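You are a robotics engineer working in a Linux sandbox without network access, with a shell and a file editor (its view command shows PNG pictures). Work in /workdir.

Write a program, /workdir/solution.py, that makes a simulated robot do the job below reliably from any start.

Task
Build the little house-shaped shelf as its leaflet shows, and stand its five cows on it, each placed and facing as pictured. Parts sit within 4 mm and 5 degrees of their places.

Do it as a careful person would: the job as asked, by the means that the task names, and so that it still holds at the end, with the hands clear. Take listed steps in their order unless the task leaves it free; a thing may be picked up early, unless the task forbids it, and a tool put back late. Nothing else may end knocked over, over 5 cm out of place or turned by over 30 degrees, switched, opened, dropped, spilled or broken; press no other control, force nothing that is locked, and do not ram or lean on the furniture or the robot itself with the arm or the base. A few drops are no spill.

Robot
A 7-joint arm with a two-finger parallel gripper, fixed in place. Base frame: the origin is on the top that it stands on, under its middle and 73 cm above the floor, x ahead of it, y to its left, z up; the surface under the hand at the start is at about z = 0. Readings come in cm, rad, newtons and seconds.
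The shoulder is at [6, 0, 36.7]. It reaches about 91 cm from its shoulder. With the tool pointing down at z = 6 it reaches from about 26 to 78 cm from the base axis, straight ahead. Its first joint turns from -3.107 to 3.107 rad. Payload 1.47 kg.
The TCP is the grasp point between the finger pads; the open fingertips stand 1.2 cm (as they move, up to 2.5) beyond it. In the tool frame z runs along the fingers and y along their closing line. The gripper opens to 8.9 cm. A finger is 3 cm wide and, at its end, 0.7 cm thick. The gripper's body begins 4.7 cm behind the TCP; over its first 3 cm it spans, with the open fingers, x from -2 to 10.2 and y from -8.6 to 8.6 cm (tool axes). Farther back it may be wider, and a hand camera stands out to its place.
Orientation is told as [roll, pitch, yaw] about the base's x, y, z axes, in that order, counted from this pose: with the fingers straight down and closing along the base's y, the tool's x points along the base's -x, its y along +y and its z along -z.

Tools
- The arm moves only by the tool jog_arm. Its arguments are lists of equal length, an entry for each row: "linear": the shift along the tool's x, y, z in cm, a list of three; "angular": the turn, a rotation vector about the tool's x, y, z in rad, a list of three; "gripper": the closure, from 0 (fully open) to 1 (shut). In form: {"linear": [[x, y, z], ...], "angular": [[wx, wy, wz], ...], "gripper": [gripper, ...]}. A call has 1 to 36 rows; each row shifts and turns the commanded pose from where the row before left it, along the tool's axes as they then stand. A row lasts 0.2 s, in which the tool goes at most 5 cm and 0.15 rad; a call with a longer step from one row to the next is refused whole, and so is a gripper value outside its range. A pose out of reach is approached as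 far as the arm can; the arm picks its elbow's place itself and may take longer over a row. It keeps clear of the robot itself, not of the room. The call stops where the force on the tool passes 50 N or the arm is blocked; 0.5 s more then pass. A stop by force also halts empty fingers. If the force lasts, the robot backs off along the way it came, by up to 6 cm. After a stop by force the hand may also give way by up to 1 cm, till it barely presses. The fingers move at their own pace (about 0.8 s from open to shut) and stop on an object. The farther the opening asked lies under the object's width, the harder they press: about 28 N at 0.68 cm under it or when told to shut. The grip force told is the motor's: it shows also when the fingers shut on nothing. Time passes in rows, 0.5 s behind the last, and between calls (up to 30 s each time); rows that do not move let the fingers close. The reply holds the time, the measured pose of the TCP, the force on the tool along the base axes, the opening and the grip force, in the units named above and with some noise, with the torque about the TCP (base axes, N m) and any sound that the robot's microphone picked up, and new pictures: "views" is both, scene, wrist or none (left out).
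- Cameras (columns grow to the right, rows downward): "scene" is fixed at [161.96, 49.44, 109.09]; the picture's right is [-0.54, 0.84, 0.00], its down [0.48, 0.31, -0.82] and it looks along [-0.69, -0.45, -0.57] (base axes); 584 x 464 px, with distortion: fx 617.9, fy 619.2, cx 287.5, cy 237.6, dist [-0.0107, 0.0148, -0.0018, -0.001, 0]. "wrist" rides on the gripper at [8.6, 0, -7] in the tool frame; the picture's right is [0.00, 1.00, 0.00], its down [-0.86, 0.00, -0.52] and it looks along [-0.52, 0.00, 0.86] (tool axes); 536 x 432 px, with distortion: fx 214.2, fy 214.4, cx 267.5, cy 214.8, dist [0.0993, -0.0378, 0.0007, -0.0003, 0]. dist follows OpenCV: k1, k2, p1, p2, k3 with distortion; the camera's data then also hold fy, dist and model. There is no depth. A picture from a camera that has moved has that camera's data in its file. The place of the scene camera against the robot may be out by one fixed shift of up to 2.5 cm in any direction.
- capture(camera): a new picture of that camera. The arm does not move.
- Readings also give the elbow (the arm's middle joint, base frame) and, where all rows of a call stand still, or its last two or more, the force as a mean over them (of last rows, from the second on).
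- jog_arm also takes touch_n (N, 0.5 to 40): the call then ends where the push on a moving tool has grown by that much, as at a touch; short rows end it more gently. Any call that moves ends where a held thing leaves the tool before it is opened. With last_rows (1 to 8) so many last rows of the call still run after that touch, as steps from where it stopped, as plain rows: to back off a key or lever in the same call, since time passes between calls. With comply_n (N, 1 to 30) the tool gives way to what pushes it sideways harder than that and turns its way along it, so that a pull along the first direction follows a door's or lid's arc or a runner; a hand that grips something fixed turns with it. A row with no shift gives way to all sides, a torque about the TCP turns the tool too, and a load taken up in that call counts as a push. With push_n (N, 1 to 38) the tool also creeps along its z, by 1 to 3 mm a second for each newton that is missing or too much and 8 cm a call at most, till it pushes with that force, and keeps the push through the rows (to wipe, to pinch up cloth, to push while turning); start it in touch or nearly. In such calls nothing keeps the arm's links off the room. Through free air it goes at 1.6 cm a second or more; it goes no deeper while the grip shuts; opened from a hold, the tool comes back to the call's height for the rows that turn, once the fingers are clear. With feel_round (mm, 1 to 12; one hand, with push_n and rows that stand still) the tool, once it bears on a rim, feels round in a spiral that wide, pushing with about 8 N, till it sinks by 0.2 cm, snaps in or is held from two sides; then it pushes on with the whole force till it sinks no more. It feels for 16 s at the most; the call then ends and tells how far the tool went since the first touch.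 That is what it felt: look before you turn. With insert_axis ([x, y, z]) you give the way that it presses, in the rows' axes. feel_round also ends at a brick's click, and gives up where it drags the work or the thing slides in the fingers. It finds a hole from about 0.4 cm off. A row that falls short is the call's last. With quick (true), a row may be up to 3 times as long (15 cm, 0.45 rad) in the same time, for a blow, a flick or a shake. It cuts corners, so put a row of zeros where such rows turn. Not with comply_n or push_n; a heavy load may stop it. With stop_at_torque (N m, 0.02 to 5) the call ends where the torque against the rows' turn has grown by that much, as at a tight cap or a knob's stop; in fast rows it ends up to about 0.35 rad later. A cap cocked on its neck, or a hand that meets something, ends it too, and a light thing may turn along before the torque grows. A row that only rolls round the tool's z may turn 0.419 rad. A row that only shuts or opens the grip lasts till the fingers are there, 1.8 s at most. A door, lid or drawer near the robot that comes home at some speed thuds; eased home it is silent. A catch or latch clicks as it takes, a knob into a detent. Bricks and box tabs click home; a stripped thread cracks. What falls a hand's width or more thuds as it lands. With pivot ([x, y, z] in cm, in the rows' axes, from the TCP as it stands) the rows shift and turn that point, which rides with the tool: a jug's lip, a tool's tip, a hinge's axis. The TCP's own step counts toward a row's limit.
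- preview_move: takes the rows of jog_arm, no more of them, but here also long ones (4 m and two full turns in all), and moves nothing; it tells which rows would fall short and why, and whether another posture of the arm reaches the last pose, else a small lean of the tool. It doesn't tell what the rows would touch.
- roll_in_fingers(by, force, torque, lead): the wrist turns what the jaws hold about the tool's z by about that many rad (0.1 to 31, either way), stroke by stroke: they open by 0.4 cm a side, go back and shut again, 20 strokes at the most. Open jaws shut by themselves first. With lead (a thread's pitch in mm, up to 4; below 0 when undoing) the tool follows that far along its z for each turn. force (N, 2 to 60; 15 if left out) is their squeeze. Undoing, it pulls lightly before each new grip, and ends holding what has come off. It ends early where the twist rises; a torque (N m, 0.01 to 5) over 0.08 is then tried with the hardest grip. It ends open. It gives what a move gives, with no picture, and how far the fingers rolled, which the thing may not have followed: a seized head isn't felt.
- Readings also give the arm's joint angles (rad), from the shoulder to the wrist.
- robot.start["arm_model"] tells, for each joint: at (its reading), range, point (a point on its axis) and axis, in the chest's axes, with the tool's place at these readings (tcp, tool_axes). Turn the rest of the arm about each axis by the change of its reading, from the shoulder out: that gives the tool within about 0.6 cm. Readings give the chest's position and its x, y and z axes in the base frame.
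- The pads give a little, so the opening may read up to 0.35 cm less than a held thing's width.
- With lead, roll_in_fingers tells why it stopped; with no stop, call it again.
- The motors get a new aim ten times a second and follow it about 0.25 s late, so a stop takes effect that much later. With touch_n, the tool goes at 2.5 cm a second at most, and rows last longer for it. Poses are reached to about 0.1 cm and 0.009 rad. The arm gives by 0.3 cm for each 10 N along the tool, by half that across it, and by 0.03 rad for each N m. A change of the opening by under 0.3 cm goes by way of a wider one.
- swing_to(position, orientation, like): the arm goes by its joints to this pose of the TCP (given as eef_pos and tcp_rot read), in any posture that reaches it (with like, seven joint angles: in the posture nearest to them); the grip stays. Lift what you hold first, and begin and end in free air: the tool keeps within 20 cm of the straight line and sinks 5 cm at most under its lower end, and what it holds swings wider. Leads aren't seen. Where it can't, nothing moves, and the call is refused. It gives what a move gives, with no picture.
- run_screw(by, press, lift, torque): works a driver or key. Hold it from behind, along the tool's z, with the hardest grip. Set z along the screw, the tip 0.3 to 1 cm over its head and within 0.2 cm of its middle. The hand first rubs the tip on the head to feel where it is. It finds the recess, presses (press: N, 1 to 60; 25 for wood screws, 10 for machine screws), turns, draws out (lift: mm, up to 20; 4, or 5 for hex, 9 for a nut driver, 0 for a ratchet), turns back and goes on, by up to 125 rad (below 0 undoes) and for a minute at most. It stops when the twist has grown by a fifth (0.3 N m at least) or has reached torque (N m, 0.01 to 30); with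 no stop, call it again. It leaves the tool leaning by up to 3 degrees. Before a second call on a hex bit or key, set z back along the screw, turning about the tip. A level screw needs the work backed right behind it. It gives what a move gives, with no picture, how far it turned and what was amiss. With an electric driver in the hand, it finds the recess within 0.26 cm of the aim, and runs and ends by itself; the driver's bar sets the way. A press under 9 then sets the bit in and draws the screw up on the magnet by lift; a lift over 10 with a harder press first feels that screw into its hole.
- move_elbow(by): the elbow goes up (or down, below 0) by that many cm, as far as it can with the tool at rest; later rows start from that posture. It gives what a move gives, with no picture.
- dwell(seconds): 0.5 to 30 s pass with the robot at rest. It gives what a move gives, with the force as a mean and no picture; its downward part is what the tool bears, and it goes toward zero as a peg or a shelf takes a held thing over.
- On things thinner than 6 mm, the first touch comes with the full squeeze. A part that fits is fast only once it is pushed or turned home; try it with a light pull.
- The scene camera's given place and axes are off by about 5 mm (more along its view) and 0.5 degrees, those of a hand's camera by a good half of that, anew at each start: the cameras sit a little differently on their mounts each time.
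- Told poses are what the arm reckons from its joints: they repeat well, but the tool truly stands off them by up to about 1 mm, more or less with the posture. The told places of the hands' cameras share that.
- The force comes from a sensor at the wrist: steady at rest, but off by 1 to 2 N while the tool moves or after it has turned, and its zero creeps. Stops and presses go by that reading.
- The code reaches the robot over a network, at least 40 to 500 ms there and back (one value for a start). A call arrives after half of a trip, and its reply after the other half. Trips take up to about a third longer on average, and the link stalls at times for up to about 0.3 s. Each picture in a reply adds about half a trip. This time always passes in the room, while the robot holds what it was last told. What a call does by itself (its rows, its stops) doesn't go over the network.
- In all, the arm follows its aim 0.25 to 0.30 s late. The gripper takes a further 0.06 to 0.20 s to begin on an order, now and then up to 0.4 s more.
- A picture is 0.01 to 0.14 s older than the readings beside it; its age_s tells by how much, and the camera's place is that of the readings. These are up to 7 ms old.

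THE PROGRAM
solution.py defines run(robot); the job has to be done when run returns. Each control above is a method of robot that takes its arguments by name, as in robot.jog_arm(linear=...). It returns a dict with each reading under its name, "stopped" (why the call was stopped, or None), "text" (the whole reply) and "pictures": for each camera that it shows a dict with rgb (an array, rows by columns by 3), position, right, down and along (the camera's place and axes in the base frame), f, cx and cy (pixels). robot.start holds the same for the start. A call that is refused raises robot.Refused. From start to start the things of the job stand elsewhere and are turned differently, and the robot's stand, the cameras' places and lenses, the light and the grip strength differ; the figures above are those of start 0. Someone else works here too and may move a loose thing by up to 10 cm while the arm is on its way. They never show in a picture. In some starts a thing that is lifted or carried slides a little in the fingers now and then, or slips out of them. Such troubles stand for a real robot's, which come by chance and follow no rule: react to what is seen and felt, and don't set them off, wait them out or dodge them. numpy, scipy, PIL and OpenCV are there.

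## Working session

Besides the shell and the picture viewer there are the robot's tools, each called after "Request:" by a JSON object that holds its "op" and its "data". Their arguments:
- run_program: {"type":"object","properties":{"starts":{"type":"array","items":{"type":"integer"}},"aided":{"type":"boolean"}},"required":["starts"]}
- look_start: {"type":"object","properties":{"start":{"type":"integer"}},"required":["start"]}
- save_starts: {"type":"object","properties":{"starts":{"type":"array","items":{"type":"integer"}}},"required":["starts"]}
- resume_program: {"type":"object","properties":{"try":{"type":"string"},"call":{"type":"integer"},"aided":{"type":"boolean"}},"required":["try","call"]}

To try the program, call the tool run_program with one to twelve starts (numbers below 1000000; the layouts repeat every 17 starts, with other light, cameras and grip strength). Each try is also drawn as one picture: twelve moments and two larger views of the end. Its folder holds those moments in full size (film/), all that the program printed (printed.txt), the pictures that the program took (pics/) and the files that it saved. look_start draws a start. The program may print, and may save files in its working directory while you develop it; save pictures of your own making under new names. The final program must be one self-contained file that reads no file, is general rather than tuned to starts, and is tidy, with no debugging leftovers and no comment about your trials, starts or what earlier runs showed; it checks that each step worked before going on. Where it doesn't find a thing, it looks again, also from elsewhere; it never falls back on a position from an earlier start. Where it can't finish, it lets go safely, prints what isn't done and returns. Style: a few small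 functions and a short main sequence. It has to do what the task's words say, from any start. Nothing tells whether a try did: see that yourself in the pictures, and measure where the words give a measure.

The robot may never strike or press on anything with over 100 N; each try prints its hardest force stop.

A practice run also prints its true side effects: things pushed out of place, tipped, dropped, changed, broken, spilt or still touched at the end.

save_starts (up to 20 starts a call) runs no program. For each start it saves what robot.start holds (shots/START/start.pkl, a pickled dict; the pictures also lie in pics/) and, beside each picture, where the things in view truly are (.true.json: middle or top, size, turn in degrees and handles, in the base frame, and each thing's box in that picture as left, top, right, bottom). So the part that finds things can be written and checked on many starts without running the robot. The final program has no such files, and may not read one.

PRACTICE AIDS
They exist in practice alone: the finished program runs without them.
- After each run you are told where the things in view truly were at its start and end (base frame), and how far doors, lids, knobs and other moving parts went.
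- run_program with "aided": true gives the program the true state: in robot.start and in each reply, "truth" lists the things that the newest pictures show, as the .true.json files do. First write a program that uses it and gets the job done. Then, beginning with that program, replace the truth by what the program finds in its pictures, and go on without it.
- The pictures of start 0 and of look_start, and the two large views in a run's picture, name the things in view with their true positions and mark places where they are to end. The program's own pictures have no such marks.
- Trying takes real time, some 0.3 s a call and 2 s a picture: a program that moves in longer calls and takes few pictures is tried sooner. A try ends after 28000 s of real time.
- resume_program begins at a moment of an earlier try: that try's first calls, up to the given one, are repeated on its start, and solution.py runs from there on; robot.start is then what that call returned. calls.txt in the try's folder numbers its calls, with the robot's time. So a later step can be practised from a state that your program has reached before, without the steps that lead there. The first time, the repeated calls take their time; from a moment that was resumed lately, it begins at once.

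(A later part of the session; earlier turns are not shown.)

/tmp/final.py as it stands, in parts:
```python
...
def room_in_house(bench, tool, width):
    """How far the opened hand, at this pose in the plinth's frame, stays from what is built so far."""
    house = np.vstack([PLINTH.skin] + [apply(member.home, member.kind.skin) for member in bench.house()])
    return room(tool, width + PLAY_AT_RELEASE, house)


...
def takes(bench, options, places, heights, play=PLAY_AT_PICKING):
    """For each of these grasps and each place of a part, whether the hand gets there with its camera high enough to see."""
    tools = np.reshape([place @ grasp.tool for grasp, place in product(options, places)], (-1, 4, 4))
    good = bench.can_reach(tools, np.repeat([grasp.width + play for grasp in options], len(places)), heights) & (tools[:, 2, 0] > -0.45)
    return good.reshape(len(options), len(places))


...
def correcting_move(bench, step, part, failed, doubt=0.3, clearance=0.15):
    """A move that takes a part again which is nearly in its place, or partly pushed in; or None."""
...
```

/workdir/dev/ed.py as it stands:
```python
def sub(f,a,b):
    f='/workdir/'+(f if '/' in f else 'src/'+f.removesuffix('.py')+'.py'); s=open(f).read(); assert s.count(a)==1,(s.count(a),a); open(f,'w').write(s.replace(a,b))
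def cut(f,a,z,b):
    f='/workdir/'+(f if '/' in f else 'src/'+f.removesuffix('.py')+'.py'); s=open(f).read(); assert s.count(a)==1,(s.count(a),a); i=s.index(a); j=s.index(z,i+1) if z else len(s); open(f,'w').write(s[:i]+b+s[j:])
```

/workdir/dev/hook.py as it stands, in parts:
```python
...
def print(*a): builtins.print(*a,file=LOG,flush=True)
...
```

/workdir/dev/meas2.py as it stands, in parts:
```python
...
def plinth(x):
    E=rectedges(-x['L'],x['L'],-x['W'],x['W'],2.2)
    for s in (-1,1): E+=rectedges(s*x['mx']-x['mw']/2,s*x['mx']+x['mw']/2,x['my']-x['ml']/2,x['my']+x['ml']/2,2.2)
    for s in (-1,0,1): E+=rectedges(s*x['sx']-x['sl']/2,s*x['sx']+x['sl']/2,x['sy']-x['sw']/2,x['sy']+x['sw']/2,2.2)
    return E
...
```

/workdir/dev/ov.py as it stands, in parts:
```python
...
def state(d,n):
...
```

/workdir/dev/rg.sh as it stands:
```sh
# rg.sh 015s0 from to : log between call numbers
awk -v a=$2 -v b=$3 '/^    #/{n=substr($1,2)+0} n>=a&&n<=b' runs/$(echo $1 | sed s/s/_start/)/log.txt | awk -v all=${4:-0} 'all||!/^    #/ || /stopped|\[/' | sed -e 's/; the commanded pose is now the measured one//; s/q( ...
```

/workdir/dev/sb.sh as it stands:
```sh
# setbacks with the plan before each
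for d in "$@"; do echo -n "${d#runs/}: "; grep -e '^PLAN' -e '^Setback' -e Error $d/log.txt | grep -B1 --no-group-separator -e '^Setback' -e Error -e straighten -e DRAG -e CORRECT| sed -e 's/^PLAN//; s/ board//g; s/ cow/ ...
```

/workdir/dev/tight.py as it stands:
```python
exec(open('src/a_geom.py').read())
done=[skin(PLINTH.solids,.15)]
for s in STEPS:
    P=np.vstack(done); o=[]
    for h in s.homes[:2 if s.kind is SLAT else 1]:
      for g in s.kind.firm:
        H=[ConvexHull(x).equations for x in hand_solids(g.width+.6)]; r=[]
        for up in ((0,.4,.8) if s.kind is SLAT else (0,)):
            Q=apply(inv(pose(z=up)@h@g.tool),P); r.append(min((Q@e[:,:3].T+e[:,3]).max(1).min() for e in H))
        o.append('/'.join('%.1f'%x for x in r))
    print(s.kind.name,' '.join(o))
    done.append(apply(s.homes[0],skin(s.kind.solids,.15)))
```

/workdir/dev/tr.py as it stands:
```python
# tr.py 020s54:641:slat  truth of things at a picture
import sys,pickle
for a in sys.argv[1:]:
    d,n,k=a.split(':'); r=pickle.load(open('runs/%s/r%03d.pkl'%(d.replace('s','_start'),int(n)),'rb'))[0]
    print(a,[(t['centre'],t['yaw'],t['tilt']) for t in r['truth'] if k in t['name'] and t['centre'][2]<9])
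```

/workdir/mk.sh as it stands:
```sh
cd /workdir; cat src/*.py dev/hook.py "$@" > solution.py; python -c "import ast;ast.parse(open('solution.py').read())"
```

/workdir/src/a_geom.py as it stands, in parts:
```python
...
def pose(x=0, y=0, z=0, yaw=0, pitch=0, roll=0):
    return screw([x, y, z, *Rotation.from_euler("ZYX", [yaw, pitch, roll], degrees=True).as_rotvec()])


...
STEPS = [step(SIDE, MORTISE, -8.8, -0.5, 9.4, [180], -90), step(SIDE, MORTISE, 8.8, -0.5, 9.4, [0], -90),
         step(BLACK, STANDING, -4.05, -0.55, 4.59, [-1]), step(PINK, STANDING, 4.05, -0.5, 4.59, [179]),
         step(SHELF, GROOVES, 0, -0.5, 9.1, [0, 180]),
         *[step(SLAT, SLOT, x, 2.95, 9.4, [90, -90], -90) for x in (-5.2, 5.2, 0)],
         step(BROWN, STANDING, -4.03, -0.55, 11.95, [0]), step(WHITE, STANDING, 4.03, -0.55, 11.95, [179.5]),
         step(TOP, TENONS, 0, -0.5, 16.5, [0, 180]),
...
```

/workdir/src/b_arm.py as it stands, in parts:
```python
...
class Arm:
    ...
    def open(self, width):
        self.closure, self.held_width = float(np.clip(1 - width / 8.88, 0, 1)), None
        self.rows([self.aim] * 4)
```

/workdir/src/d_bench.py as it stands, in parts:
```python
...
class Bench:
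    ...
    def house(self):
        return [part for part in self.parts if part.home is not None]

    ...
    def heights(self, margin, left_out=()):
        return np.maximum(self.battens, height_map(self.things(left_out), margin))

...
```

```bash
cd /workdir; sed -n 236,290p src/d_bench.py; sed -n 128,165p src/d_plan.py; python - <<'E'
import re,glob,numpy as np
num=lambda s:[float(x) for x in re.findall(r'-?\d+\.\d+',s)]
E={}
for f in sorted(glob.glob('runs/02[1-9]*/log.txt')):
    L=open(f).read()
    for n,r in re.findall(r'verify#\d+ (\S+) .*? v\S+ (.*)',L):
        v=num(r); E.setdefault(n,[]).append((np.hypot(*v[:2]),abs(v[5])))
    ls=[l for l in L.split('\n') if re.match(r'\s*(verify|PLAN|Setback)',l)]
    for i,l in enumerate(ls):
        if 'CORRECT' in l: print(f[5:18],'|'.join(x.strip()[:75] for x in ls[i-1:i+2]))
for n,v in E.items():
    v=np.array(v); print(n,len(v),[int((v[:,0]>t).sum()) for t in (.18,.2,.22,.24,.27)],[int((v[:,1]>t).sum()) for t in (2.5,3,3.3,3.7)])
E
```

```text
        match = refine(kind, plinth.place, sights, (0.1, 0.1, 0.001, 0.001, 0.001, 0.01), spans=(4, 2, 2))
        if match.quality < 0.85 and match.in_view > 0.15:
            other = best(refine(kind, plinth.place @ pose(x, y), sights) for x, y in product((-0.7, 0, 0.7), (-0.7, 0, 0.7, 1.4)))
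            match = other if other.quality > max(0.7, match.quality + 0.12) and other.in_view > 0.15 else match
        if match.quality > SURE:
            self.move(plinth, match.place)
        followed = match.quality > SURE or match.in_view < 0.15
        plinth.astray = not followed and match.quality < 0.6 * SURE
        return followed

    def notice_changes(self, view):
        """Follows the loose parts near the hand that the view shows to have moved."""
        for part in self.loose():
            if near(part.place, self.arm.tool, 25, 181):
                match = self.check(part, [view])
                if match.quality < SURE / 2 and match.in_view > 0.5:
                    self.find(part, [view], part.place[:3, 3], 12)

    def seek(self, part, middle, views=()):
        """Looks for a part from three sides of a point, and moves on to what looks most like it till it is found."""
        tried, seen = [], []
        while middle is not None and len(tried) < 5:
            close = [self.look_at(middle, 16, outward(middle) + side, (-8, 5, 20, 35)) for side in (70, 180, -70)]
            if self.find(part, [*close, *views], middle, 10, part is not self.plinth):
                return
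            tried.append(middle)
            seen += close + (self.overview(tried[0]) if len(tried) == 2 else [])
            hint = best(match for match in search(*self.quarry(part, seen), tried[0], 25 * min(len(tried), 3), True)
                        if norm(match.place[:3, 3] - tried, axis=1).min() > 5 and norm(match.place[:3, 3]) < 95).place
            middle = None if hint is None else hint[:3, 3]
        raise Setback(f"the {part.kind.name} is nowhere to be seen")

    def seek_strays(self, views):
        for part in self.loose():
            if part.astray:
                self.seek(part, part.place[:3, 3], views)
                self.is_home(part, WELL_PLACED)

    def take_stock(self):
        """Checks the house from the front, and finds the parts that have gone astray. Returns the mounted parts that need a nudge."""
        views, askew = self.look_at_house((0, 0, 9), 18, (160, -35), (200, -25)), []
        if not self.follow_plinth(views) and not self.find(self.plinth, views, self.plinth.place[:3, 3], 20):
            self.seek(self.plinth, self.plinth.place[:3, 3], views)
        self.seek_strays(views)
        laden = any(part.kind is BROWN for part in self.house())
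        for part in self.house():
            match = self.inspect(part, views)
            if part.kind is SHELF and match.quality > SURE and offset(part.place, match.place)[0][1] < (-0.33 if laden else -0.2):
                askew.append(part)
            elif match.in_view > 0.4 and not (match.quality > SURE / 2 and near(match.place, part.place, 0.6, 10)):
                part.home, part.astray = None, True
            elif part.kind is SLAT and match.in_view > 0.3 and not near(match.place @ SLAT_TIP, part.place @ SLAT_TIP, 0.45, 5):
                askew.append(part)
        self.seek_strays(views)
        return askew[::-1]
                return Move(drag, part, Grasp(inv(part.place) @ tool, 0, 0), shift @ part.place)
    return None


def hand_at(part, grasp):
    return apply(part.place @ grasp.tool, hand_skin(grasp.width))


def correcting_move(bench, step, part, failed, doubt=0.3, clearance=0.15):
    """A move that takes a part again which is nearly in its place, or partly pushed in; or None."""
    local = inv(bench.plinth.place) @ part.place
    for home in step.homes:
        *across, along = (local - home)[:3, 3] @ step.fit.axes[:3, :3]
        if norm(across) < 1.5 and abs(along) < step.fit.depth + 0.5 and near(home, local, 9, 20):
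            options = [grasp for grasp in (part.kind.grasps if part.kind.is_cow else part.kind.firm)
                       if failed[grasp] < 2 and grasp.doubt < doubt
                       and all(room_in_house(bench, place @ grasp.tool, grasp.width) > clearance for place in (local, home))]
            for grasp in compress(options, takes(bench, options, [part.place], bench.heights(1, [part, bench.plinth, *bench.house()]))):
                return Move(correct, part, grasp, home)
    return None


def plan(bench, step, failed):
    """The next move toward a step, or None if it needs none. What lies loose on the plinth is seen to first."""
    parts = [part for part in bench.loose() if part.kind is step.kind]
    for part in bench.loose():
        if gap(part.points, bench.plinth.points) < 0.2:
            if part in parts:
                if (move := correcting_move(bench, step, part, failed)) or bench.is_home(part, BARELY_PLACED):
                    return move
                return correcting_move(bench, step, part, failed, 0.7, 0) or fetching_move(bench, step, [part], failed)
            if move := clear_away(bench, part, bench.plinth.points, failed):
                return move
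    return fetching_move(bench, step, parts, failed)


def fetching_move(bench, step, parts, failed):
    """A move with which one of the parts goes home, or to where it is easier to take, or one in its way is put aside."""
021_start55/l verify#194 pink  11 q0.91 v1.00 (0.10 -0.25 -0.07)(0.3 -1.3 -0.1)|PLAN#194 ACCEPT CORRECT|PLAN#194 shelf board : 6 g1 home
021_start61/l verify#482 white 13 q0.88 v1.00 (-0.04 -0.02 -0.04)(0.1 -0.2 -4.3)|PLAN#486 ACCEPT CORRECT|PLAN#490 top board : 5 g2 home
022_start87/l verify#467 brown 12 q0.92 v0.78 (0.18 -0.20 -0.04)(0.3 -0.0 1.5)|PLAN#471 ACCEPT CORRECT|PLAN#476 white cow : 13 g4 home
022_start87/l verify#511 white 13 q0.84 v0.91 (-0.00 -0.32 -0.06)(0.3 -0.7 2.9)|PLAN#517 ACCEPT CORRECT|PLAN#522 top board : 5 g5 home
023_start106/ PLAN#412 straighten|PLAN#412 ACCEPT CORRECT|PLAN#417 white cow : 13 g2 park(56 -8 2)
026_start143/ verify#736 yello 10 q0.84 v1.00 (-0.32 -0.03 0.04)(0.1 0.3 4.8)|PLAN#740 yellow cow : 10 g0 CORRECT|verify#768 yello 10 q0.93 v1.00 (0.05 0.05 -0.01)(0.2 0.6 0.7)
026_start144/ verify#566 white 13 q0.89 v0.85 (-0.16 -0.25 -0.00)(0.3 -0.4 0.9)|PLAN#570 ACCEPT CORRECT|PLAN#574 top board : 5 g2 home
026_start145/ verify#164 black 14 q0.91 v1.00 (0.21 -0.20 -0.04)(-0.5 0.0 3.8)|PLAN#164 ACCEPT CORRECT|PLAN#164 pink cow : 11 g0 park(44 -26 2)
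026_start146/ verify#564 yello 10 q0.91 v1.00 (-0.26 0.07 -0.06)(0.2 0.3 0.4)|PLAN#568 yellow cow : 10 g0 CORRECT|verify#591 yello 10 q0.91 v1.00 (-0.03 0.09 -0.04)(0.3 0.3 -0.5)
side 126 [0, 0, 0, 0, 0] [0, 0, 0, 0]
black 61 [5, 3, 3, 2, 1] [3, 3, 2, 2]
pink 60 [12, 8, 3, 1, 0] [1, 0, 0, 0]
shelf 58 [0, 0, 0, 0, 0] [0, 0, 0, 0]
slat 173 [81, 80, 74, 65, 39] [0, 0, 0, 0]
brown 57 [11, 7, 5, 3, 1] [0, 0, 0, 0]
white 57 [14, 11, 7, 6, 3] [6, 1, 1, 1]
top 55 [0, 0, 0, 0, 0] [0, 0, 0, 0]
yello 57 [4, 4, 3, 2, 1] [1, 1, 1, 1]
roof 55 [0, 0, 0, 0, 0] [0, 0, 0, 0]
```

```bash
cd /workdir; sh dev/rg.sh 029s164 486 545 | grep -v stock | head -40; grep SURVEY runs/029_start164/log.txt | cut -c1-700; python dev/tr.py 029s164:$(ls runs/029_start164/r0[0-2]*.pkl | sed 's/.*\/r0*//;s/.pkl//' | head -1):top
```

```text
PLAN#486 top board : 5 g5 home
TRUE slat (-5.2 2.9 9.3) .0 0
TRUE shelf (.1 -.4 9.1) -1.0 0
check#493 top bo q0.95 v0.27 c0.00 (-.03 .01 .00)(.0 .0 .6)
check#493 top bo q0.95 v0.27 c0.00 (-.03 .01 .00)(.0 .0 .6)
find#493 top bo False  q0.94 v0.28 (.00 .00 .00)(-.0 .0 -.0) [([-1.3, 28.0, .5], 90.0, 0)]
Setback: the top board is not where it was
TRUE slat (-5.1 2.9 9.3) .0 0
find#512 top bo True FALLEN q0.92 v1.00 (-1.4 28.0 .5)(-90 0 0) [([-1.3, 28.0, .5], 90.0, 0)]
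PLAN#512 top board : 5 g5 home
check#516 top bo q0.92 v0.28 c0.00 (-.04 .01 .01)(-.0 .0 .1)
check#516 top bo q0.92 v0.28 c0.00 (-.04 .01 .01)(-.0 .0 .1)
find#516 top bo False  q0.94 v0.28 (.00 .00 .00)(.0 -.0 .0) [([-1.3, 28.0, .5], 90.0, 0)]
Setback: the top board is not where it was
find#535 top bo True FALLEN q0.92 v1.00 (-1.4 28.0 .5)(90 -0 -0) [([-1.3, 28.0, .5], 90.0, 0)]
PLAN#535 top board : 5 g0 home
check#539 top bo q0.96 v0.58 c0.44 (-.08 -.02 .00)(-.0 .0 .1)
check#539 top bo q0.96 v0.58 c0.44 (-.08 -.02 .00)(-.0 .0 .1)
find#539 top bo True  q0.95 v0.57 (-.07 -.03 .00)(-.0 -.0 .1) 
check#543 top bo q0.91 v0.39 c0.54 (-.08 .02 .00)(.0 .0 .4)
SURVEY [ 0.3243 -0.1137 -0.1927 -0.0064 -0.0053  0.0001] [('plint', '(40.1 29.4 0.0)'), ('leafl', '(39.4 61.3 -0.1)'), ('roof', '(66.1 45.7 -0.0)'), ('side ', '(20.7 27.9 1.7)'), ('side ', '(11.7 28.7 1.7)'), ('top b', '(-1.4 27.9 0.5)'), ('shelf', '(43.3 8.4 0.5)'), ('slat', '(60.8 23.6 1.3)'), ('slat', '(67.5 22.8 1.3)'), ('slat', '(74.2 21.9 1.3)'), ('yello', '(33.5 47.6 2.4)'), ('pink ', '(26.2 45.7 2.4)'), ('brown', '(50.1 41.1 2.4)'), ('white', '(33.3 40.8 2.4)'), ('black', '(41.2 42.7 2.4)')]
029s164:4:top [([-1.3, 28.0, 0.5], 90.0, 0)]
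```

```bash
cd /workdir; sed -n 1,62p src/d_plan.py; grep -n "def find" -A32 src/d_bench.py; grep -n "def is_home" -A14 src/d_bench.py; sed -n 1,22p dev/ov.py
```

```text
# ---------------------------------------------------------------- planning

PLAY_AT_PICKING, PLAY_AT_RELEASE = 1.2, 0.5
ROOMY, TIGHT = 1.2, 0.4

# Where the hand has too little room, a cow is let go tilted on two hooves. It turns a little as it rights itself.
COW_TILTS = [pose(-0.06, 0.04 - 0.46 * sign, -1.92, -1.8 * sign, roll=13 * sign) @ pose(0, 0.56 * sign, 1.92) for sign in (0, 1, -1)]

Approach = namedtuple("Approach", "grasp risk blockers")
Move = namedtuple("Move", "action part grasp goal")


def gap(some, others):
    """How far apart two sets of points are, seen from above."""
    return cKDTree(some[::5, :2]).query(others[::5, :2], distance_upper_bound=5)[0].min()


def room_in_house(bench, tool, width):
    """How far the opened hand, at this pose in the plinth's frame, stays from what is built so far."""
    house = np.vstack([PLINTH.skin] + [apply(member.home, member.kind.skin) for member in bench.house()])
    return room(tool, width + PLAY_AT_RELEASE, house)


def ways_to_mount(bench, step):
    """For each grasp with which the hand fits into the house as it now stands, the home to take the part to."""
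    ways = [(grasp, home) for grasp, home in product(step.kind.firm, step.homes[0] @ COW_TILTS if step.kind.is_cow else step.homes)
            if room_in_house(bench, home @ grasp.tool, grasp.width) > step.fit.room]
    heights = bench.heights(1, [bench.plinth, *bench.house()])
    for shift in (pose(), pose(*step.fit.lead_in)):
        tools = [bench.plinth.place @ shift @ home @ grasp.tool for grasp, home in ways]
        ways = list(compress(ways, bench.can_reach(tools, 6, heights)))
    return dict(reversed(ways))


def takes(bench, options, places, heights, play=PLAY_AT_PICKING):
    """For each of these grasps and each place of a part, whether the hand gets there with its camera high enough to see."""
    tools = np.reshape([place @ grasp.tool for grasp, place in product(options, places)], (-1, 4, 4))
    good = bench.can_reach(tools, np.repeat([grasp.width + play for grasp in options], len(places)), heights) & (tools[:, 2, 0] > -0.45)
    return good.reshape(len(options), len(places))


def parking_places(bench, part, rests=None):
    """Free places on the battens and on the table where a part can be put down, the best first."""
    things = bench.things([part])
    places = [place @ pose(yaw=yaw) for (kind, place), yaw in product(bench.racks, (0, 180))
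              if kind is part.kind and gap(apply(place, kind.skin), things) > 0.8]
    taken = cKDTree(np.vstack([things] + [apply(place, kind.skin) for kind, place in bench.racks])[::3, :2])
    spots = np.array([spot for spot in bench.bare.data[::7] if 26 < norm(spot) < 74])
    spots = spots[np.argsort(0.05 * norm(spots - part.place[:2, 3], axis=1) - np.minimum(taken.query(spots)[0], 12)
                             + 0.8 * part.kind.is_cow * bench.peril(spots))]
    spots = np.delete(spots, cKDTree(spots).query_pairs(2, output_type="ndarray")[:, 1], axis=0)

    def is_free(place):
        points = apply(place, part.kind.skin[::20])[:, :2]
        return bench.bare.query(points)[0].max() < 1.5 and taken.query(points, distance_upper_bound=3)[0].min() > 2.2

    for rest in rests or part.kind.rests:
        if apply(rest, part.kind.skin)[:, 2].min() < 0.5:
            places += islice(filter(is_free, (pose(*spot, 0, yaw) @ rest for spot, yaw in product(spots[:60], range(0, 360, 30)))), 200)
    return places


198:    def find(self, part, views, middle, radius, fallen=False):
199-        """Searches the views for a part, notes its place and tells whether it is there. A fallen part may lie on other things."""
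200-        kind, sights = self.quarry(part, views)
201-        match, known = best(search(kind, sights, middle, radius, fallen)), [part.place] * (part.place is not None)
202-        seen = [match.place] * (match.place is not None)
203-        if fallen:
204-            others = [refine(kind, guess, sights, FREE) for guess in (*free_guesses(kind, sights, middle, radius), *known, *seen)]
205-            other = best(other for other in others if self.is_borne(part, other.place))
206-            match = other if merit(other) > merit(match) + 0.08 else match
207-        found = match.quality > SURE and (kind is not TOP or match.cuts >= (0 if known else 0.1))
208-        if known and not fallen:
209-            shifted = [pose(*(place - part.place)[:2, 3]) @ part.place for place in seen if near(place, part.place, 2, 181)]
210-            unmoved = self.check(part, views)
211-            unturned = best([unmoved] + [refine(kind, guess, sights) for guess in known + shifted if unmoved.quality < 0.9])
212-            if merit(unturned) > min(merit(match) - 0.05, SURE if kind.is_cow else 0.7) or unmoved.quality >= 0.9 or not found:
213-                match, found = unturned, unturned.quality > SURE * (0.25 if kind.is_cow else 0.6)
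214-        if found and match.in_view > 0.3:
215-            self.move(part, match.place)
216-            part.astray = False
217-            return True
218-        return False
219-
220-    def check(self, part, views):
221-        """Fits a part that should lie close to its noted place."""
222-        kind, sights = self.quarry(part, views)
223-        return best(refine(kind, part.place, sights, UNMOVED, spans=spans) for spans in ((3, 2, 2), (6, 4, 2, 2)))
224-
225-    def inspect(self, part, views):
226-        """Fits a part that should sit in the house. A slat may lean in its slot."""
227-        sights = self.sights(views, part)
228-        if part.kind is not SLAT:
229-            return refine(part.kind, part.place, sights, SEATED)
230-        foot = part.place @ SLAT_FOOT
--
311:def find_leaflet(bench, views, middle):
312-    """Finds the white sheet with green print, and with it the wall behind. A second look shows it whole."""
313-    leaflet, sights = bench.leaflet, bench.sights(views, bench.leaflet)
314-
315-    def is_printed(match):
316-        green, seen = sum(view.tally(PLINTH, apply(match.place, LEAFLET.skin[::20]), limit).sum(axis=1) for view, limit in sights)
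317-        return green > 0.004 * seen
318-
319-    matches = search(LEAFLET, sights, middle, 50)
320-    leaflet.place = best(list(filter(is_printed, matches)) or matches).place
321-    if leaflet.place is None:
322-        raise Setback("the leaflet is nowhere to be seen")
323-    with suppress(Setback):
324-        sights += bench.sights([bench.look_from([leaflet.place @ pose(-distance, side, OVERHEAD, 180, 40) @ DOWN
325-                                                 for side, distance in product((0, 10, -10), (27, 35, 20))])], leaflet)
326-    leaflet.place = best(refine(LEAFLET, leaflet.place @ pose(y=side), sights, spans=(12, 8, 4, 2)) for side in range(-16, 17, 4)).place
327-    bench.fixtures = np.vstack([bench.fixtures, apply(leaflet.place, skin(WALL, 0.5))])
328-
329-
330-def survey(bench):
331-    """Finds the plinth, calibrates the hand camera on it, and finds everything else."""
332-    arm, plinth, middle = bench.arm, bench.plinth, kit_middle(bench.arm.robot)
333-    arm.line(up(OVERHEAD - arm.aim[2, 3], arm.aim), 3)
334-    views = bench.overview(middle)
335-    find_leaflet(bench, views, middle)
336-    sights = bench.sights(views, plinth)
337-    if (guess := best(search(PLINTH, sights, middle, 50))).quality > SURE / 3:
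338-        refine(PLINTH, guess.place, sights, calibrate=True)
339-    if not bench.find(plinth, views, middle, 50):
340-        bench.seek(plinth, middle)
341-    for side, distance, lean in ((80, 18, 35), (160, 14, 0), (230, 14, 30), (310, 18, 5)):
342-        views.append(bench.look_at(plinth.place[:3, 3], distance, outward(middle) + side, (lean, 15)))
343-    sights = bench.sights(views, plinth)
77:    def is_home(self, part, tolerance):
78-        """Counts the part as mounted if it is that close to where a step wants it. A slat is judged by its foot."""
79-        spot = SLAT_FOOT if part.kind is SLAT else pose()
80-        for step in self.undone():
81-            if step.kind is part.kind and any(near(self.plinth.place @ home @ spot, part.place @ spot, *tolerance) for home in step.homes):
82-                part.place, part.home, part.astray = self.plinth.place @ step.homes[0], step.homes[0], False
83-        return part.home is not None
84-
85-    def things(self, left_out):
86-        """Points all over the fixtures and the parts."""
87-        return np.vstack([self.fixtures] + [part.points for part in self.others(*left_out)])
88-
89-    def heights(self, margin, left_out=()):
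90-        return np.maximum(self.battens, height_map(self.things(left_out), margin))
91-
# usage: ov.py out.png dir:n dir:n ...   overlay of the believed outlines
import sys,pickle,glob
exec(''.join(open(f).read() for f in sorted(glob.glob('src/[a-e]_*.py'))))
def state(d,n):
    r,pl,mount,held,inh,names=pickle.load(open(f'{d}/r{int(n):03d}.pkl','rb'))[:6]
    class R: start=pickle.load(open('shots/0/start.pkl','rb'))
    b=Bench(R); b.mount[:]=mount
    if 'eef_pos' in r: b.arm.reply=r; b.arm.aim=b.arm.tool
    K={p.kind.name:p.kind for p in b.parts}
    for p,nm in zip(b.parts,names): p.kind=K[nm]
    for p,(pl_,h) in zip(b.parts,pl): p.place,p.home=pl_,h
    if held is not None: b.held,b.in_hand=b.parts[held],inh
    return b,r
def draw(b,r,S=1.5,lines=True):
    cam='wrist' if 'wrist' in r['pictures'] else 'scene'
    v=View(r['pictures'][cam],b.mount*(cam=='wrist')); im=cv2.resize(r['pictures'][cam]['rgb'][...,::-1],None,fx=S,fy=S,interpolation=cv2.INTER_CUBIC)
    im=np.uint8(255*(im/255)**.75)
    for p in b.parts if lines else []:
        if p.place is None or p.kind is LEAFLET: continue
        pl=b.arm.tool@b.in_hand if p is b.held else p.place
        try: pts,_=v.outline(p.kind.solids,pl)
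        except Exception: continue
```

```bash
cd /workdir; cat > dev/cm.py <<'E'
# why no correcting move: cm.py dir:n:colour:dx:dy:yaw
import sys; A=sys.argv[1:]; __name__='x'
exec(open('dev/ov.py').read()); np.set_printoptions(suppress=True,precision=2,linewidth=200)
for a in A:
    d,n,c,*e=a.split(':'); b,r=state('runs/'+d.replace('s','_start'),n); e=[float(x) for x in e]
    p=[p for p in b.parts if p.kind.name.startswith(c)][0]; p.home=None
    st=[s for s in STEPS if s.kind is p.kind][0]; home=st.homes[0]
    local=pose(e[0],e[1],e[3] if len(e)>3 else -.04)@home@pose(yaw=e[2]); p.place=b.plinth.place@local
    print(a, correcting_move(b,st,p,Counter()) is not None, correcting_move(b,st,p,Counter(),.7,0) is not None)
    G=p.kind.grasps; T=takes(b,G,[p.place],b.heights(1,[p,b.plinth,*b.house()]))[:,0]
    out=[]
    for i,g in enumerate(G):
        if T[i] or i<6:
            rr=[room_in_house(b,x@g.tool,g.width) for x in (local,home)]
            if min(rr)>-.1 or i<10: out.append('g%d d%.1f %d %.2f/%.2f'%(i,g.doubt,T[i],*rr))
    print('  ',' | '.join(out[:28]))
E
python dev/cm.py 026s145:164:black:.21:-.2:3.8 026s144:570:white:-.16:-.25:1 029s160:520:brown:-.27:.1:2 029s160:146:black:-.3:0:2 2>&1 | cut -c1-900; grep -n "^def room" -A10 src/*.py | head -14; grep -n "^def grasps" -A12 src/a_geom.py
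```

```text
026s145:164:black:.21:-.2:3.8 False True
   g0 d0.0 1 -0.44/-0.45 | g1 d0.0 1 -1.30/-1.28 | g2 d0.0 1 -0.47/-0.45 | g3 d0.0 1 -0.29/-0.11 | g4 d0.0 1 -0.96/-0.87 | g5 d0.0 1 -0.90/-0.81 | g8 d0.0 1 -0.62/-0.60 | g14 d0.4 1 0.58/0.36 | g15 d0.4 1 0.44/0.41 | g16 d0.4 1 0.62/0.18 | g18 d0.6 1 0.44/0.50 | g19 d0.6 1 0.42/0.48 | g27 d0.4 1 -0.03/0.03 | g28 d0.6 1 -0.01/0.36 | g29 d0.6 1 0.21/0.22 | g339 d1.1 1 0.05/0.10 | g348 d1.1 1 0.08/0.10
026s144:570:white:-.16:-.25:1 False True
   g0 d0.0 1 -0.98/-1.00 | g1 d0.0 1 -0.98/-1.00 | g2 d0.0 1 -0.96/-1.00 | g3 d0.0 1 -0.96/-1.00 | g4 d0.0 1 -0.75/-0.71 | g5 d0.0 1 -0.68/-0.64 | g8 d0.0 1 -0.48/-0.67 | g19 d0.6 1 0.47/0.51 | g27 d0.4 1 0.25/0.17 | g29 d0.6 1 0.57/0.46 | g348 d1.1 1 0.02/0.06
029s160:520:brown:-.27:.1:2 False True
   g0 d0.0 1 -1.00/-0.99 | g1 d0.0 1 -1.00/-0.99 | g2 d0.0 1 -1.00/-0.97 | g3 d0.0 1 -1.00/-0.97 | g4 d0.0 1 -0.86/-0.79 | g5 d0.0 1 -0.87/-0.72 | g8 d0.0 1 -0.77/-0.63 | g28 d0.6 1 0.17/0.47 | g339 d1.1 1 0.02/0.07
029s160:146:black:-.3:0:2 False True
   g0 d0.0 1 -0.45/-0.45 | g1 d0.0 1 -1.26/-1.28 | g2 d0.0 1 -0.45/-0.45 | g3 d0.0 1 -0.06/-0.11 | g4 d0.0 1 -0.60/-0.87 | g5 d0.0 1 -0.65/-0.81 | g8 d0.0 1 -0.65/-0.60 | g14 d0.4 1 0.11/0.36 | g15 d0.4 1 0.05/0.41 | g16 d0.4 1 0.34/0.18 | g17 d0.4 1 0.13/0.25 | g18 d0.6 1 0.36/0.50 | g19 d0.6 1 0.36/0.48 | g26 d0.4 1 0.17/0.12 | g27 d0.4 1 0.14/0.03 | g28 d0.6 1 0.13/0.36 | g29 d0.6 1 0.13/0.22
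src/a_geom.py:138:def room(tool, opening, points):
src/a_geom.py-139-    """How far the hand stays from some points."""
src/a_geom.py-140-    points = apply(inv(tool), points).T
src/a_geom.py-141-    return min((faces[:, :3] @ points + faces[:, 3:]).max(axis=0).min() for faces in hand_faces(opening))
src/a_geom.py-142-
src/a_geom.py-143-
src/a_geom.py-144-class Grasp:
src/a_geom.py-145-    """The tool's pose in a part's frame, the part's width between the pads, and how doubtful the hold is."""
src/a_geom.py-146-
src/a_geom.py-147-    def __init__(self, tool, width, doubt):
src/a_geom.py-148-        self.tool, self.width, self.doubt = tool, width, doubt
--
src/d_plan.py:18:def room_in_house(bench, tool, width):
src/d_plan.py-19-    """How far the opened hand, at this pose in the plinth's frame, stays from what is built so far."""
151:def grasps(width, spots, leans, rolls=(0,), frame=np.eye(4), turns=(0, 180), doubt=0):
152-    """Ways to pinch a part along the frame's y, the best first.
153-
154-    The pads' lowest corner lies at a spot (x, z). The hand leans toward +x and rolls toward -y.
155-    At turn 0 the camera is on the side of -x.
156-    """
157-    return [Grasp(frame @ pose(roll=roll) @ pose(x, 0, z, pitch=lean) @ pose(-1.55 * np.sign(lean), 0, fingertip(width), turn) @ DOWN,
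158-                  width, doubt + abs(roll) / 50) for turn, (x, z), lean, roll in product(turns, spots, leans, rolls)]
159-
160-
161-def board_grasps(xs, end, width, thickness, faces=(np.eye(4),)):
162-    """Ways to shift a board, however it lies: across a face at these xs, from an end, or by a long edge."""
163-    spots, result = [(x, 0.1 - thickness / 2) for x in xs], []
```

```bash
cd /workdir/dev; cat > p.py <<'E'
from ed import *
sub('d_bench','''        if found and match.in_view > 0.3:''','''        if found and match.in_view > (0.15 if known and not fallen and match.quality > 0.9 else 0.3):''')
E
python p.py; cd ..; echo 'WELL_PLACED, FAIRLY_PLACED, BARELY_PLACED = (0.11, 1.6), (0.3, 4), (0.11, 1.6)' > dev/tight.py; sh mk.sh dev/tight.py
```

```text
(no output)
```

Request:
{"op": "run_program", "data": {"starts": [157,160,161,164,166,144], "aided": true}}

```text
start 157: the program ran to its end; ended at 2047 s after 1083 calls; force stops 0; side effects: none; picture: runs/030_start157/film.png
truly, at the start (base frame, cm): green plinth middle [49.0, -25.3, 1.1], turned -178.0 degrees; grooved side board middle [81.9, -17.7, 1.7], turned 84.0 degrees; grooved side board middle [73.0, -16.8, 1.7], turned 84.0 degrees; pointed back slat middle [31.1, -24.4, 1.3], turned 174.0 degrees; pointed back slat middle [24.4, -23.7, 1.3], turned 174.0 degrees; pointed back slat middle [17.7, -23.1, 1.3], turned 174.0 degrees; sliding shelf board middle [42.1, -5.7, 0.5], turned 31.0 degrees; slotted top board middle [78.0, -34.3, 0.5], turned 177.0 degrees; gable roof middle [18.9, -48.6, 5.6], turned 90.0 degrees; little black cow middle [45.7, -34.8, 2.4], turned 91.0 degrees; little pink cow middle [64.1, -36.5, 2.4], turned 94.0 degrees; little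 brown cow middle [59.1, -13.2, 2.4], turned -13.0 degrees; little white cow middle [55.2, -37.6, 2.4], turned 91.0 degrees; little yellow cow middle [39.1, -37.4, 2.4], turned -174.0 degrees; pine batten frame middle [24.4, -23.4, 0.5], turned 174.0 degrees; pine batten frame middle [77.4, -17.1, 0.5], turned 174.0 degrees
truly, at the end (base frame, cm): green plinth middle [49.0, -25.3, 1.1], turned -178.0 degrees; grooved side board middle [40.2, -25.2, 9.4], turned 2.0 degrees; grooved side board middle [57.7, -24.5, 9.4], turned -178.0 degrees; pointed back slat middle [43.9, -28.5, 9.3], turned 2.0 degrees; pointed back slat middle [54.3, -28.1, 9.3], turned 2.0 degrees; pointed back slat middle [49.1, -28.3, 9.3], turned 2.0 degrees; sliding shelf board middle [49.0, -24.8, 9.1], turned -178.0 degrees; slotted top board middle [78.0, -34.3, 0.5], turned 177.0 degrees; gable roof middle [18.9, -48.6, 5.6], turned 90.0 degrees; little black cow middle [53.0, -24.8, 4.6], turned -179.0 degrees; little pink cow middle [45.1, -24.9, 4.6], turned 1.0 degrees; little brown cow middle [53.0, -24.8, 12.0], turned 175.0 degrees; little white cow middle [55.2, -37.6, 2.4], turned 91.0 degrees; little yellow cow middle [39.1, -37.4, 2.4], turned -174.0 degrees; pine batten frame middle [24.8, -23.4, 0.5], turned 175.0 degrees

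start 160: the program ran to its end; ended at 1917 s after 860 calls; force stops 1, the hardest at 54 N; side effects: none; picture: runs/030_start160/film.png
truly, at the start (base frame, cm): green plinth middle [28.6, -31.0, 1.1], turned -94.0 degrees; grooved side board middle [26.6, -4.1, 1.7], turned 174.0 degrees; grooved side board middle [25.7, -13.1, 1.7], turned 174.0 degrees; pointed back slat middle [28.4, -49.5, 1.3], turned -106.0 degrees; pointed back slat middle [26.5, -56.0, 1.3], turned -106.0 degrees; pointed back slat middle [24.6, -62.4, 1.3], turned -106.0 degrees; sliding shelf board middle [12.7, -32.0, 0.5], turned 74.0 degrees; slotted top board middle [42.3, -6.0, 0.5], turned -94.0 degrees; gable roof middle [42.6, -60.5, 5.6], turned -89.0 degrees; little black cow middle [40.4, -32.4, 2.4], turned 36.0 degrees; little pink cow middle [40.1, -20.7, 2.4], turned 8.0 degrees; little brown cow middle [54.2, -55.2, 2.4], turned 57.0 degrees; little white cow middle [50.7, 0.5, 2.4], turned -62.0 degrees; little yellow cow middle [21.8, 8.4, 2.4], turned -170.0 degrees; pine batten frame middle [26.2, -55.9, 0.5], turned -106.0 degrees; cow shelf leaflet middle [58.1, -29.1, 13.3], turned -90.0 degrees
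truly, at the end (base frame, cm): green plinth middle [28.6, -31.0, 1.1], turned -93.0 degrees; grooved side board middle [27.6, -39.7, 9.4], turned 86.0 degrees; grooved side board middle [28.6, -22.2, 9.4], turned -94.0 degrees; pointed back slat middle [31.8, -26.0, 9.3], turned 87.0 degrees; pointed back slat middle [31.2, -36.4, 9.3], turned 87.0 degrees; pointed back slat middle [31.5, -31.2, 9.3], turned 86.0 degrees; sliding shelf board middle [28.2, -30.9, 9.1], turned -93.0 degrees; slotted top board middle [28.1, -30.9, 16.5], turned 86.0 degrees; gable roof middle [28.1, -30.9, 22.6], turned 86.0 degrees; little black cow middle [28.4, -27.0, 4.6], turned -94.0 degrees; little pink cow middle [27.8, -34.9, 4.6], turned 86.0 degrees; little brown cow middle [28.3, -26.8, 12.0], turned -94.0 degrees; little white cow middle [28.1, -34.9, 12.0], turned 89.0 degrees; little yellow cow middle [28.1, -31.0, 19.4], turned -93.0 degrees; pine batten frame middle [26.2, -55.9, 0.5], turned -106.0 degrees

start 161: the program ran to its end; ended at 1647 s after 837 calls; force stops 0; side effects: none; picture: runs/030_start161/film.png
truly, at the start (base frame, cm): green plinth middle [37.1, -28.4, 1.1], turned 173.0 degrees; grooved side board middle [67.2, -28.2, 1.7], turned 104.0 degrees; grooved side board middle [58.4, -30.4, 1.7], turned 104.0 degrees; pointed back slat middle [17.7, -26.8, 1.3], turned -180.0 degrees; pointed back slat middle [11.0, -26.8, 1.3], turned -180.0 degrees; pointed back slat middle [4.3, -26.8, 1.3], turned -180.0 degrees; sliding shelf board middle [41.3, -14.0, 0.5], turned 155.0 degrees; slotted top board middle [64.6, -45.0, 0.5], turned 1.0 degrees; gable roof middle [5.8, -40.7, 5.6], turned 179.0 degrees;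 little black cow middle [27.7, -43.5, 2.4], turned 107.0 degrees; little pink cow middle [49.7, -41.8, 2.4], turned 104.0 degrees; little brown cow middle [8.2, -48.9, 2.4], turned 133.0 degrees; little white cow middle [20.1, -14.6, 2.4], turned -3.0 degrees; little yellow cow middle [37.1, -44.8, 2.4], turned 101.0 degrees; pine batten frame middle [62.8, -29.1, 0.5], turned -166.0 degrees; pine batten frame middle [11.0, -26.5, 0.5], turned -180.0 degrees
truly, at the end (base frame, cm): green plinth middle [37.1, -28.5, 1.1], turned 173.0 degrees; grooved side board middle [28.4, -26.9, 9.4], turned -7.0 degrees; grooved side board middle [45.8, -29.0, 9.4], turned 173.0 degrees; pointed back slat middle [41.9, -32.0, 9.3], turned -7.0 degrees; pointed back slat middle [31.6, -30.8, 9.3], turned -7.0 degrees; pointed back slat middle [36.7, -31.4, 9.3], turned -7.0 degrees; sliding shelf board middle [37.1, -28.1, 9.1], turned 173.0 degrees; slotted top board middle [64.6, -45.0, 0.5], turned 1.0 degrees; gable roof middle [5.8, -40.7, 5.6], turned 179.0 degrees; little black cow middle [41.1, -28.5, 4.6], turned 174.0 degrees; little pink cow middle [33.3, -27.3, 4.6], turned -8.0 degrees; little brown cow middle [41.1, -28.5, 12.0], turned 166.0 degrees; little white cow middle [20.1, -14.6, 2.4], turned -3.0 degrees; little yellow cow middle [37.1, -44.8, 2.4], turned 101.0 degrees; pine batten frame middle [62.8, -29.1, 0.5], turned -166.0 degrees; pine batten frame middle [11.0, -26.5, 0.5], turned -180.0 degrees

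start 164: the program ran to its end; ended at 1949 s after 905 calls; force stops 0; side effects: none; picture: runs/030_start164/film.png
truly, at the start (base frame, cm): green plinth middle [40.2, 29.3, 1.1], turned 10.0 degrees; grooved side board middle [11.8, 28.7, 1.7], turned -95.0 degrees; grooved side board middle [20.8, 27.9, 1.7], turned -95.0 degrees; pointed back slat middle [60.8, 23.4, 1.3], turned -7.0 degrees; pointed back slat middle [67.5, 22.6, 1.3], turned -7.0 degrees; pointed back slat middle [74.1, 21.7, 1.3], turned -7.0 degrees; sliding shelf board middle [43.3, 8.4, 0.5], turned 42.0 degrees; slotted top board middle [-1.3, 28.0, 0.5], turned 90.0 degrees; gable roof middle [66.2, 45.5, 5.6], turned -3.0 degrees; little black cow middle [41.4, 42.5, 2.4], turned -63.0 degrees; little pink cow middle [26.4, 45.6, 2.4], turned -71.0 degrees; little brown cow middle [50.2, 41.0, 2.4], turned -109.0 degrees; little white cow middle [33.4, 40.8, 2.4], turned 98.0 degrees; little yellow cow middle [33.7, 47.5, 2.4], turned 24.0 degrees
truly, at the end (base frame, cm): green plinth middle [40.2, 29.3, 1.1], turned 10.0 degrees; grooved side board middle [48.9, 30.3, 9.4], turned -170.0 degrees; grooved side board middle [31.6, 27.3, 9.4], turned 10.0 degrees; pointed back slat middle [34.6, 31.3, 9.3], turned -170.0 degrees; pointed back slat middle [44.8, 33.1, 9.3], turned -170.0 degrees; pointed back slat middle [39.7, 32.2, 9.3], turned -170.0 degrees; sliding shelf board middle [40.3, 28.9, 9.1], turned -171.0 degrees; slotted top board middle [-1.3, 28.0, 0.5], turned 90.0 degrees; gable roof middle [66.2, 45.5, 5.6], turned -3.0 degrees; little black cow middle [36.4, 28.3, 4.6], turned 10.0 degrees; little pink cow middle [44.2, 29.4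, 4.6], turned -169.0 degrees; little brown cow middle [36.4, 28.2, 12.0], turned 1.0 degrees; little white cow middle [33.4, 40.8, 2.4], turned 98.0 degrees; little yellow cow middle [33.7, 47.5, 2.4], turned 24.0 degrees; pine batten frame middle [67.9, 22.2, 0.5], turned -7.0 degrees; pine batten frame middle [16.3, 28.1, 0.5], turned -5.0 degrees

start 166: the program ran to its end; ended at 2184 s after 770 calls; force stops 0; side effects: none; picture: runs/030_start166/film.png
truly, at the start (base frame, cm): green plinth middle [41.6, -6.2, 1.1], turned -134.0 degrees; grooved side board middle [23.6, 9.0, 1.7], turned -128.0 degrees; grooved side board middle [30.6, 3.4, 1.7], turned -128.0 degrees; pointed back slat middle [52.9, -29.7, 1.3], turned -30.0 degrees; pointed back slat middle [58.7, -33.0, 1.3], turned -30.0 degrees; pointed back slat middle [64.6, -36.3, 1.3], turned -30.0 degrees; sliding shelf board middle [44.7, -19.2, 0.5], turned 56.0 degrees; slotted top board middle [40.5, 17.5, 0.5], turned -49.0 degrees; gable roof middle [78.0, -16.1, 5.6], turned 129.0 degrees; little black cow middle [63.0, 1.9, 2.4], turned -119.0 degrees; little pink cow middle [53.8, -9.4, 2.4], turned 163.0 degrees; little brown cow middle [63.3, -5.8, 2.4], turned -130.0 degrees; little white cow middle [46.7, 27.8, 2.4], turned 153.0 degrees; little yellow cow middle [55.7, 5.8, 2.4], turned 153.0 degrees; pine batten frame middle [27.0, 6.1, 0.5], turned -38.0 degrees; cow shelf leaflet middle [71.0, 15.1, 13.3], turned -45.0 degrees
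truly, at the end (base frame, cm): green plinth middle [41.6, -6.2, 1.1], turned -134.0 degrees; grooved side board middle [35.2, -12.2, 9.4], turned 46.0 degrees; grooved side board middle [47.4, 0.4, 9.4], turned -134.0 degrees; pointed back slat middle [52.9, -29.7, 1.3], turned -30.0 degrees; pointed back slat middle [58.7, -33.0, 1.3], turned -30.0 degrees; pointed back slat middle [64.6, -36.3, 1.3], turned -30.0 degrees; sliding shelf board middle [41.4, -6.0, 9.1], turned 45.0 degrees; slotted top board middle [40.5, 17.5, 0.5], turned -49.0 degrees; gable roof middle [78.0, -16.1, 5.6], turned 129.0 degrees; little black cow middle [44.1, -3.1, 4.6], turned -134.0 degrees; little pink cow middle [38.4, -8.5, 4.6], turned 47.0 degrees; little brown cow middle [63.3, -5.8, 2.4], turned -130.0 degrees; little white cow middle [46.7, 27.8, 2.4], turned 153.0 degrees; little yellow cow middle [55.7, 5.8, 2.4], turned 153.0 degrees; pine batten frame middle [27.0, 6.1, 0.5], turned -38.0 degrees; cow shelf leaflet middle [71.0, 15.1, 13.3], turned -45.0 degrees

start 144: the program ran to its end; ended at 332 s after 147 calls; force stops 0; side effects: none; picture: runs/030_start144/film.png
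truly, at the start (base frame, cm): green plinth middle [37.1, -28.4, 1.1], turned 173.0 degrees; grooved side board middle [67.2, -28.2, 1.7], turned 104.0 degrees; grooved side board middle [58.4, -30.4, 1.7], turned 104.0 degrees; pointed back slat middle [17.7, -26.8, 1.3], turned -180.0 degrees; pointed back slat middle [11.0, -26.8, 1.3], turned -180.0 degrees; pointed back slat middle [4.3, -26.8, 1.3], turned -180.0 degrees; sliding shelf board middle [41.3, -14.0, 0.5], turned 155.0 degrees; slotted top board middle [64.6, -45.0, 0.5], turned 1.0 degrees; gable roof middle [5.8, -40.7, 5.6], turned 179.0 degrees; little black cow middle [27.7, -43.5, 2.4], turned 107.0 degrees; little pink cow middle [49.7, -41.8, 2.4], turned 104.0 degrees; little brown cow middle [8.2, -48.9, 2.4], turned 133.0 degrees; little white cow middle [20.1, -14.6, 2.4], turned -3.0 degrees; little yellow cow middle [37.1, -44.8, 2.4], turned 101.0 degrees; cow shelf leaflet middle [34.8, -60.9, 13.3], turned -180.0 degrees; pine batten frame middle [11.0, -26.5, 0.5], turned -180.0 degrees
truly, at the end (base frame, cm): green plinth middle [37.1, -28.4, 1.1], turned 173.0 degrees; grooved side board middle [67.2, -28.2, 1.7], turned 47.0 degrees; grooved side board middle [45.9, -29.0, 9.4], turned 173.0 degrees; pointed back slat middle [17.7, -26.8, 1.3], turned -180.0 degrees; pointed back slat middle [11.0, -26.8, 1.3], turned -180.0 degrees; pointed back slat middle [4.3, -26.8, 1.3], turned -180.0 degrees; sliding shelf board middle [41.3, -14.0, 0.5], turned 155.0 degrees; slotted top board middle [64.6, -45.0, 0.5], turned 1.0 degrees; gable roof middle [5.8, -40.7, 5.6], turned 179.0 degrees; little black cow middle [27.7, -43.5, 2.4], turned 107.0 degrees; little pink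 cow middle [49.7, -41.8, 2.4], turned 104.0 degrees; little brown cow middle [8.2, -48.9, 2.4], turned 133.0 degrees; little white cow middle [20.1, -14.6, 2.4], turned -3.0 degrees; little yellow cow middle [37.1, -44.8, 2.4], turned 101.0 degrees; pine batten frame middle [11.0, -26.5, 0.5], turned -180.0 degrees
```

```bash
cd /workdir; for s in 157 160 161 164; do echo == $s; grep -E '^\s*(verify#[0-9]+ (black|pink|brown|white|yello)|PLAN.*CORRECT|Setback|Giving)' runs/030_start$s/log.txt | sed -E 's/^ *verify#[0-9]+ (...).* v[0-9.]+ \((\S+ \S+) \S+\)\(\S+ \S+ (\S+)\)/\1 \2 \3/; s/^PLAN(#[0-9]+).* (g[0-9]+) CORRECT/\2/; s/0\././g' | tr '\n' '|' | cut -c1-900; echo; done; W=700 sh dev/sb.sh runs/030_start144 runs/030_start166
```

```text
== 157
bla .17 -.14 -.8|g14|bla -.04 .15 -.8|pin -.05 -.09 -1.7|g14|pin -.11 -.13 -1.6|Setback: the slat is not where it was|Setback: the slat is not where it was|Setback: the slat is not where it was|Setback: the slat is not where it was|Setback: the slat is not where it was|bro .15 .07 -2.0|g18|bro -.20 .06 -6.8|g18|bro -.02 .13 -7.2|g18|bro -.02 .10 -6.7|g18|bro -.10 .02 -7.1|g18|bro -.00 .08 -7.5|g18|bro -.05 .03 -8.1|g18|bro -.13 .11 -7.2|g18|bro -.02 .05 -7.1|g18|bro -.01 .07 -4.9|g18|bro .01 .14 -6.7|g18|bro .07 .04 -6.4|g18|bro -.06 .06 -7.0|g18|bro -.06 -.02 -5.4|g18|bro -.07 .01 -6.3|g18|bro -.02 .08 -7.3|

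== 160
bla -.22 .10 1.8|g14|bla .09 .08 .3|pin -.01 -.06 -.2|g3|bro -.08 -.04 -.0|whi -.46 -.18 2.1|g19|whi .05 .26 1.4|Setback: the arm falls short|Setback: the arm falls short|Setback: the force on the tool passed its limit at 54 N (the readings are from after the stop); the commanded pose is now the measured one|yel -.17 -.02 .1|g0|yel .05 .02 .5|Setback: the part slipped out of the fingers|

== 161
bla -.00 .01 .3|pin -.01 -.03 1.9|g14|pin -.06 -.19 -1.3|bro -.01 .00 -2.3|g18|bro -.07 .04 -8.9|g18|bro -.02 .03 -9.1|g18|bro -.03 .06 -8.7|g18|bro -.04 .05 -7.9|g18|bro -.14 -.01 -9.1|g18|bro -.13 -.05 -7.6|g18|bro .04 .15 -7.8|g18|bro -.00 .05 -8.4|g18|bro -.07 .07 -8.7|g18|bro -.06 .07 -9.1|g18|bro .06 .05 -8.4|g18|bro -.10 .05 -8.9|g18|bro -.11 .07 -9.1|g18|bro -.01 -.09 -8.2|

== 164
bla -.07 -.02 1.8|g14|bla .07 .11 1.7|pin -.05 -.08 .7|bro .08 -.01 1.8|g18|bro .05 -.05 -7.5|g18|bro -.01 .05 -8.1|g18|bro .00 .03 -8.2|g18|bro .03 -.05 -8.1|g18|bro .05 .04 -8.5|g18|bro .07 .10 -7.3|g18|bro .04 -.01 -7.9|g18|bro -.01 -.01 -8.2|g18|bro -.03 .04 -7.3|g18|bro .08 .06 -7.9|g18|bro .02 -.02 -8.9|g18|bro .05 .05 -7.6|g18|bro .01 .11 -5.7|g18|bro .06 .08 -8.0|

030_start144: #24 side:3 g3|15x !hand cannot get at the side|

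030_start166: #108 black:14 g4|#146 black:14 g14 CORRECT|#170 pink:11 g4|#202 pink:11 g14 CORRECT|#225 shelf:6 g1|#264 shelf:6 g0 CORRECT|!fingers met something beside the shelf|15x !pink is nowhere to be seen|
```

```bash
cd /workdir; sh dev/rg.sh 030s144 30 150 | grep -v '^push' | tail -42 | cut -c1-150
```

```text
check#33 side b q0.95 v0.59 c0.65 (-.01 .00 -.01)(-.0 -.0 -.1)
house#39 q0.98 v0.20 (-.20 .08 -.00)(.0 .0 -.2)
TRUE side (-9.0 -.3 13.8) .0 0
TRUE side (-8.8 -.5 11.9) .0 0
#50 jog 10 touch=4 t122 (43.93 -28.69 10.97) F(.3 -.1 .3) w 5.61 23.6  st 10 
TRUE side (-8.8 -.4 9.4) .0 0
house#59 q0.97 v0.84 (.16 .01 .00)(-.0 -.0 -.1)
verify#59 side  3 q0.93 v0.65 (.01 -.15 .08)(-.1 -.1 .8)
Setback: the hand cannot get at the side board
TRUE side (-8.8 -.5 9.4) .0 0
Setback: the hand cannot get at the side board
Setback: the hand cannot get at the side board
Setback: the hand cannot get at the side board
Setback: the hand cannot get at the side board
Setback: the hand cannot get at the side board
Setback: the hand cannot get at the side board
Setback: the hand cannot get at the side board
Setback: the hand cannot get at the side board
Setback: the hand cannot get at the side board
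Setback: the hand cannot get at the side board
Setback: the hand cannot get at the side board
Setback: the hand cannot get at the side board
Setback: the hand cannot get at the side board
Setback: the hand cannot get at the side board
Not done: the side board is not in its place.
Not done: the side board is not in its place.
Not done: the black cow is not in its place.
Not done: the pink cow is not in its place.
Not done: the shelf board is not in its place.
Not done: the slat is not in its place.
Not done: the slat is not in its place.
Not done: the slat is not in its place.
Not done: the brown cow is not in its place.
Not done: the white cow is not in its place.
Not done: the top board is not in its place.
Not done: the yellow cow is not in its place.
Not done: the roof is not in its place.
```

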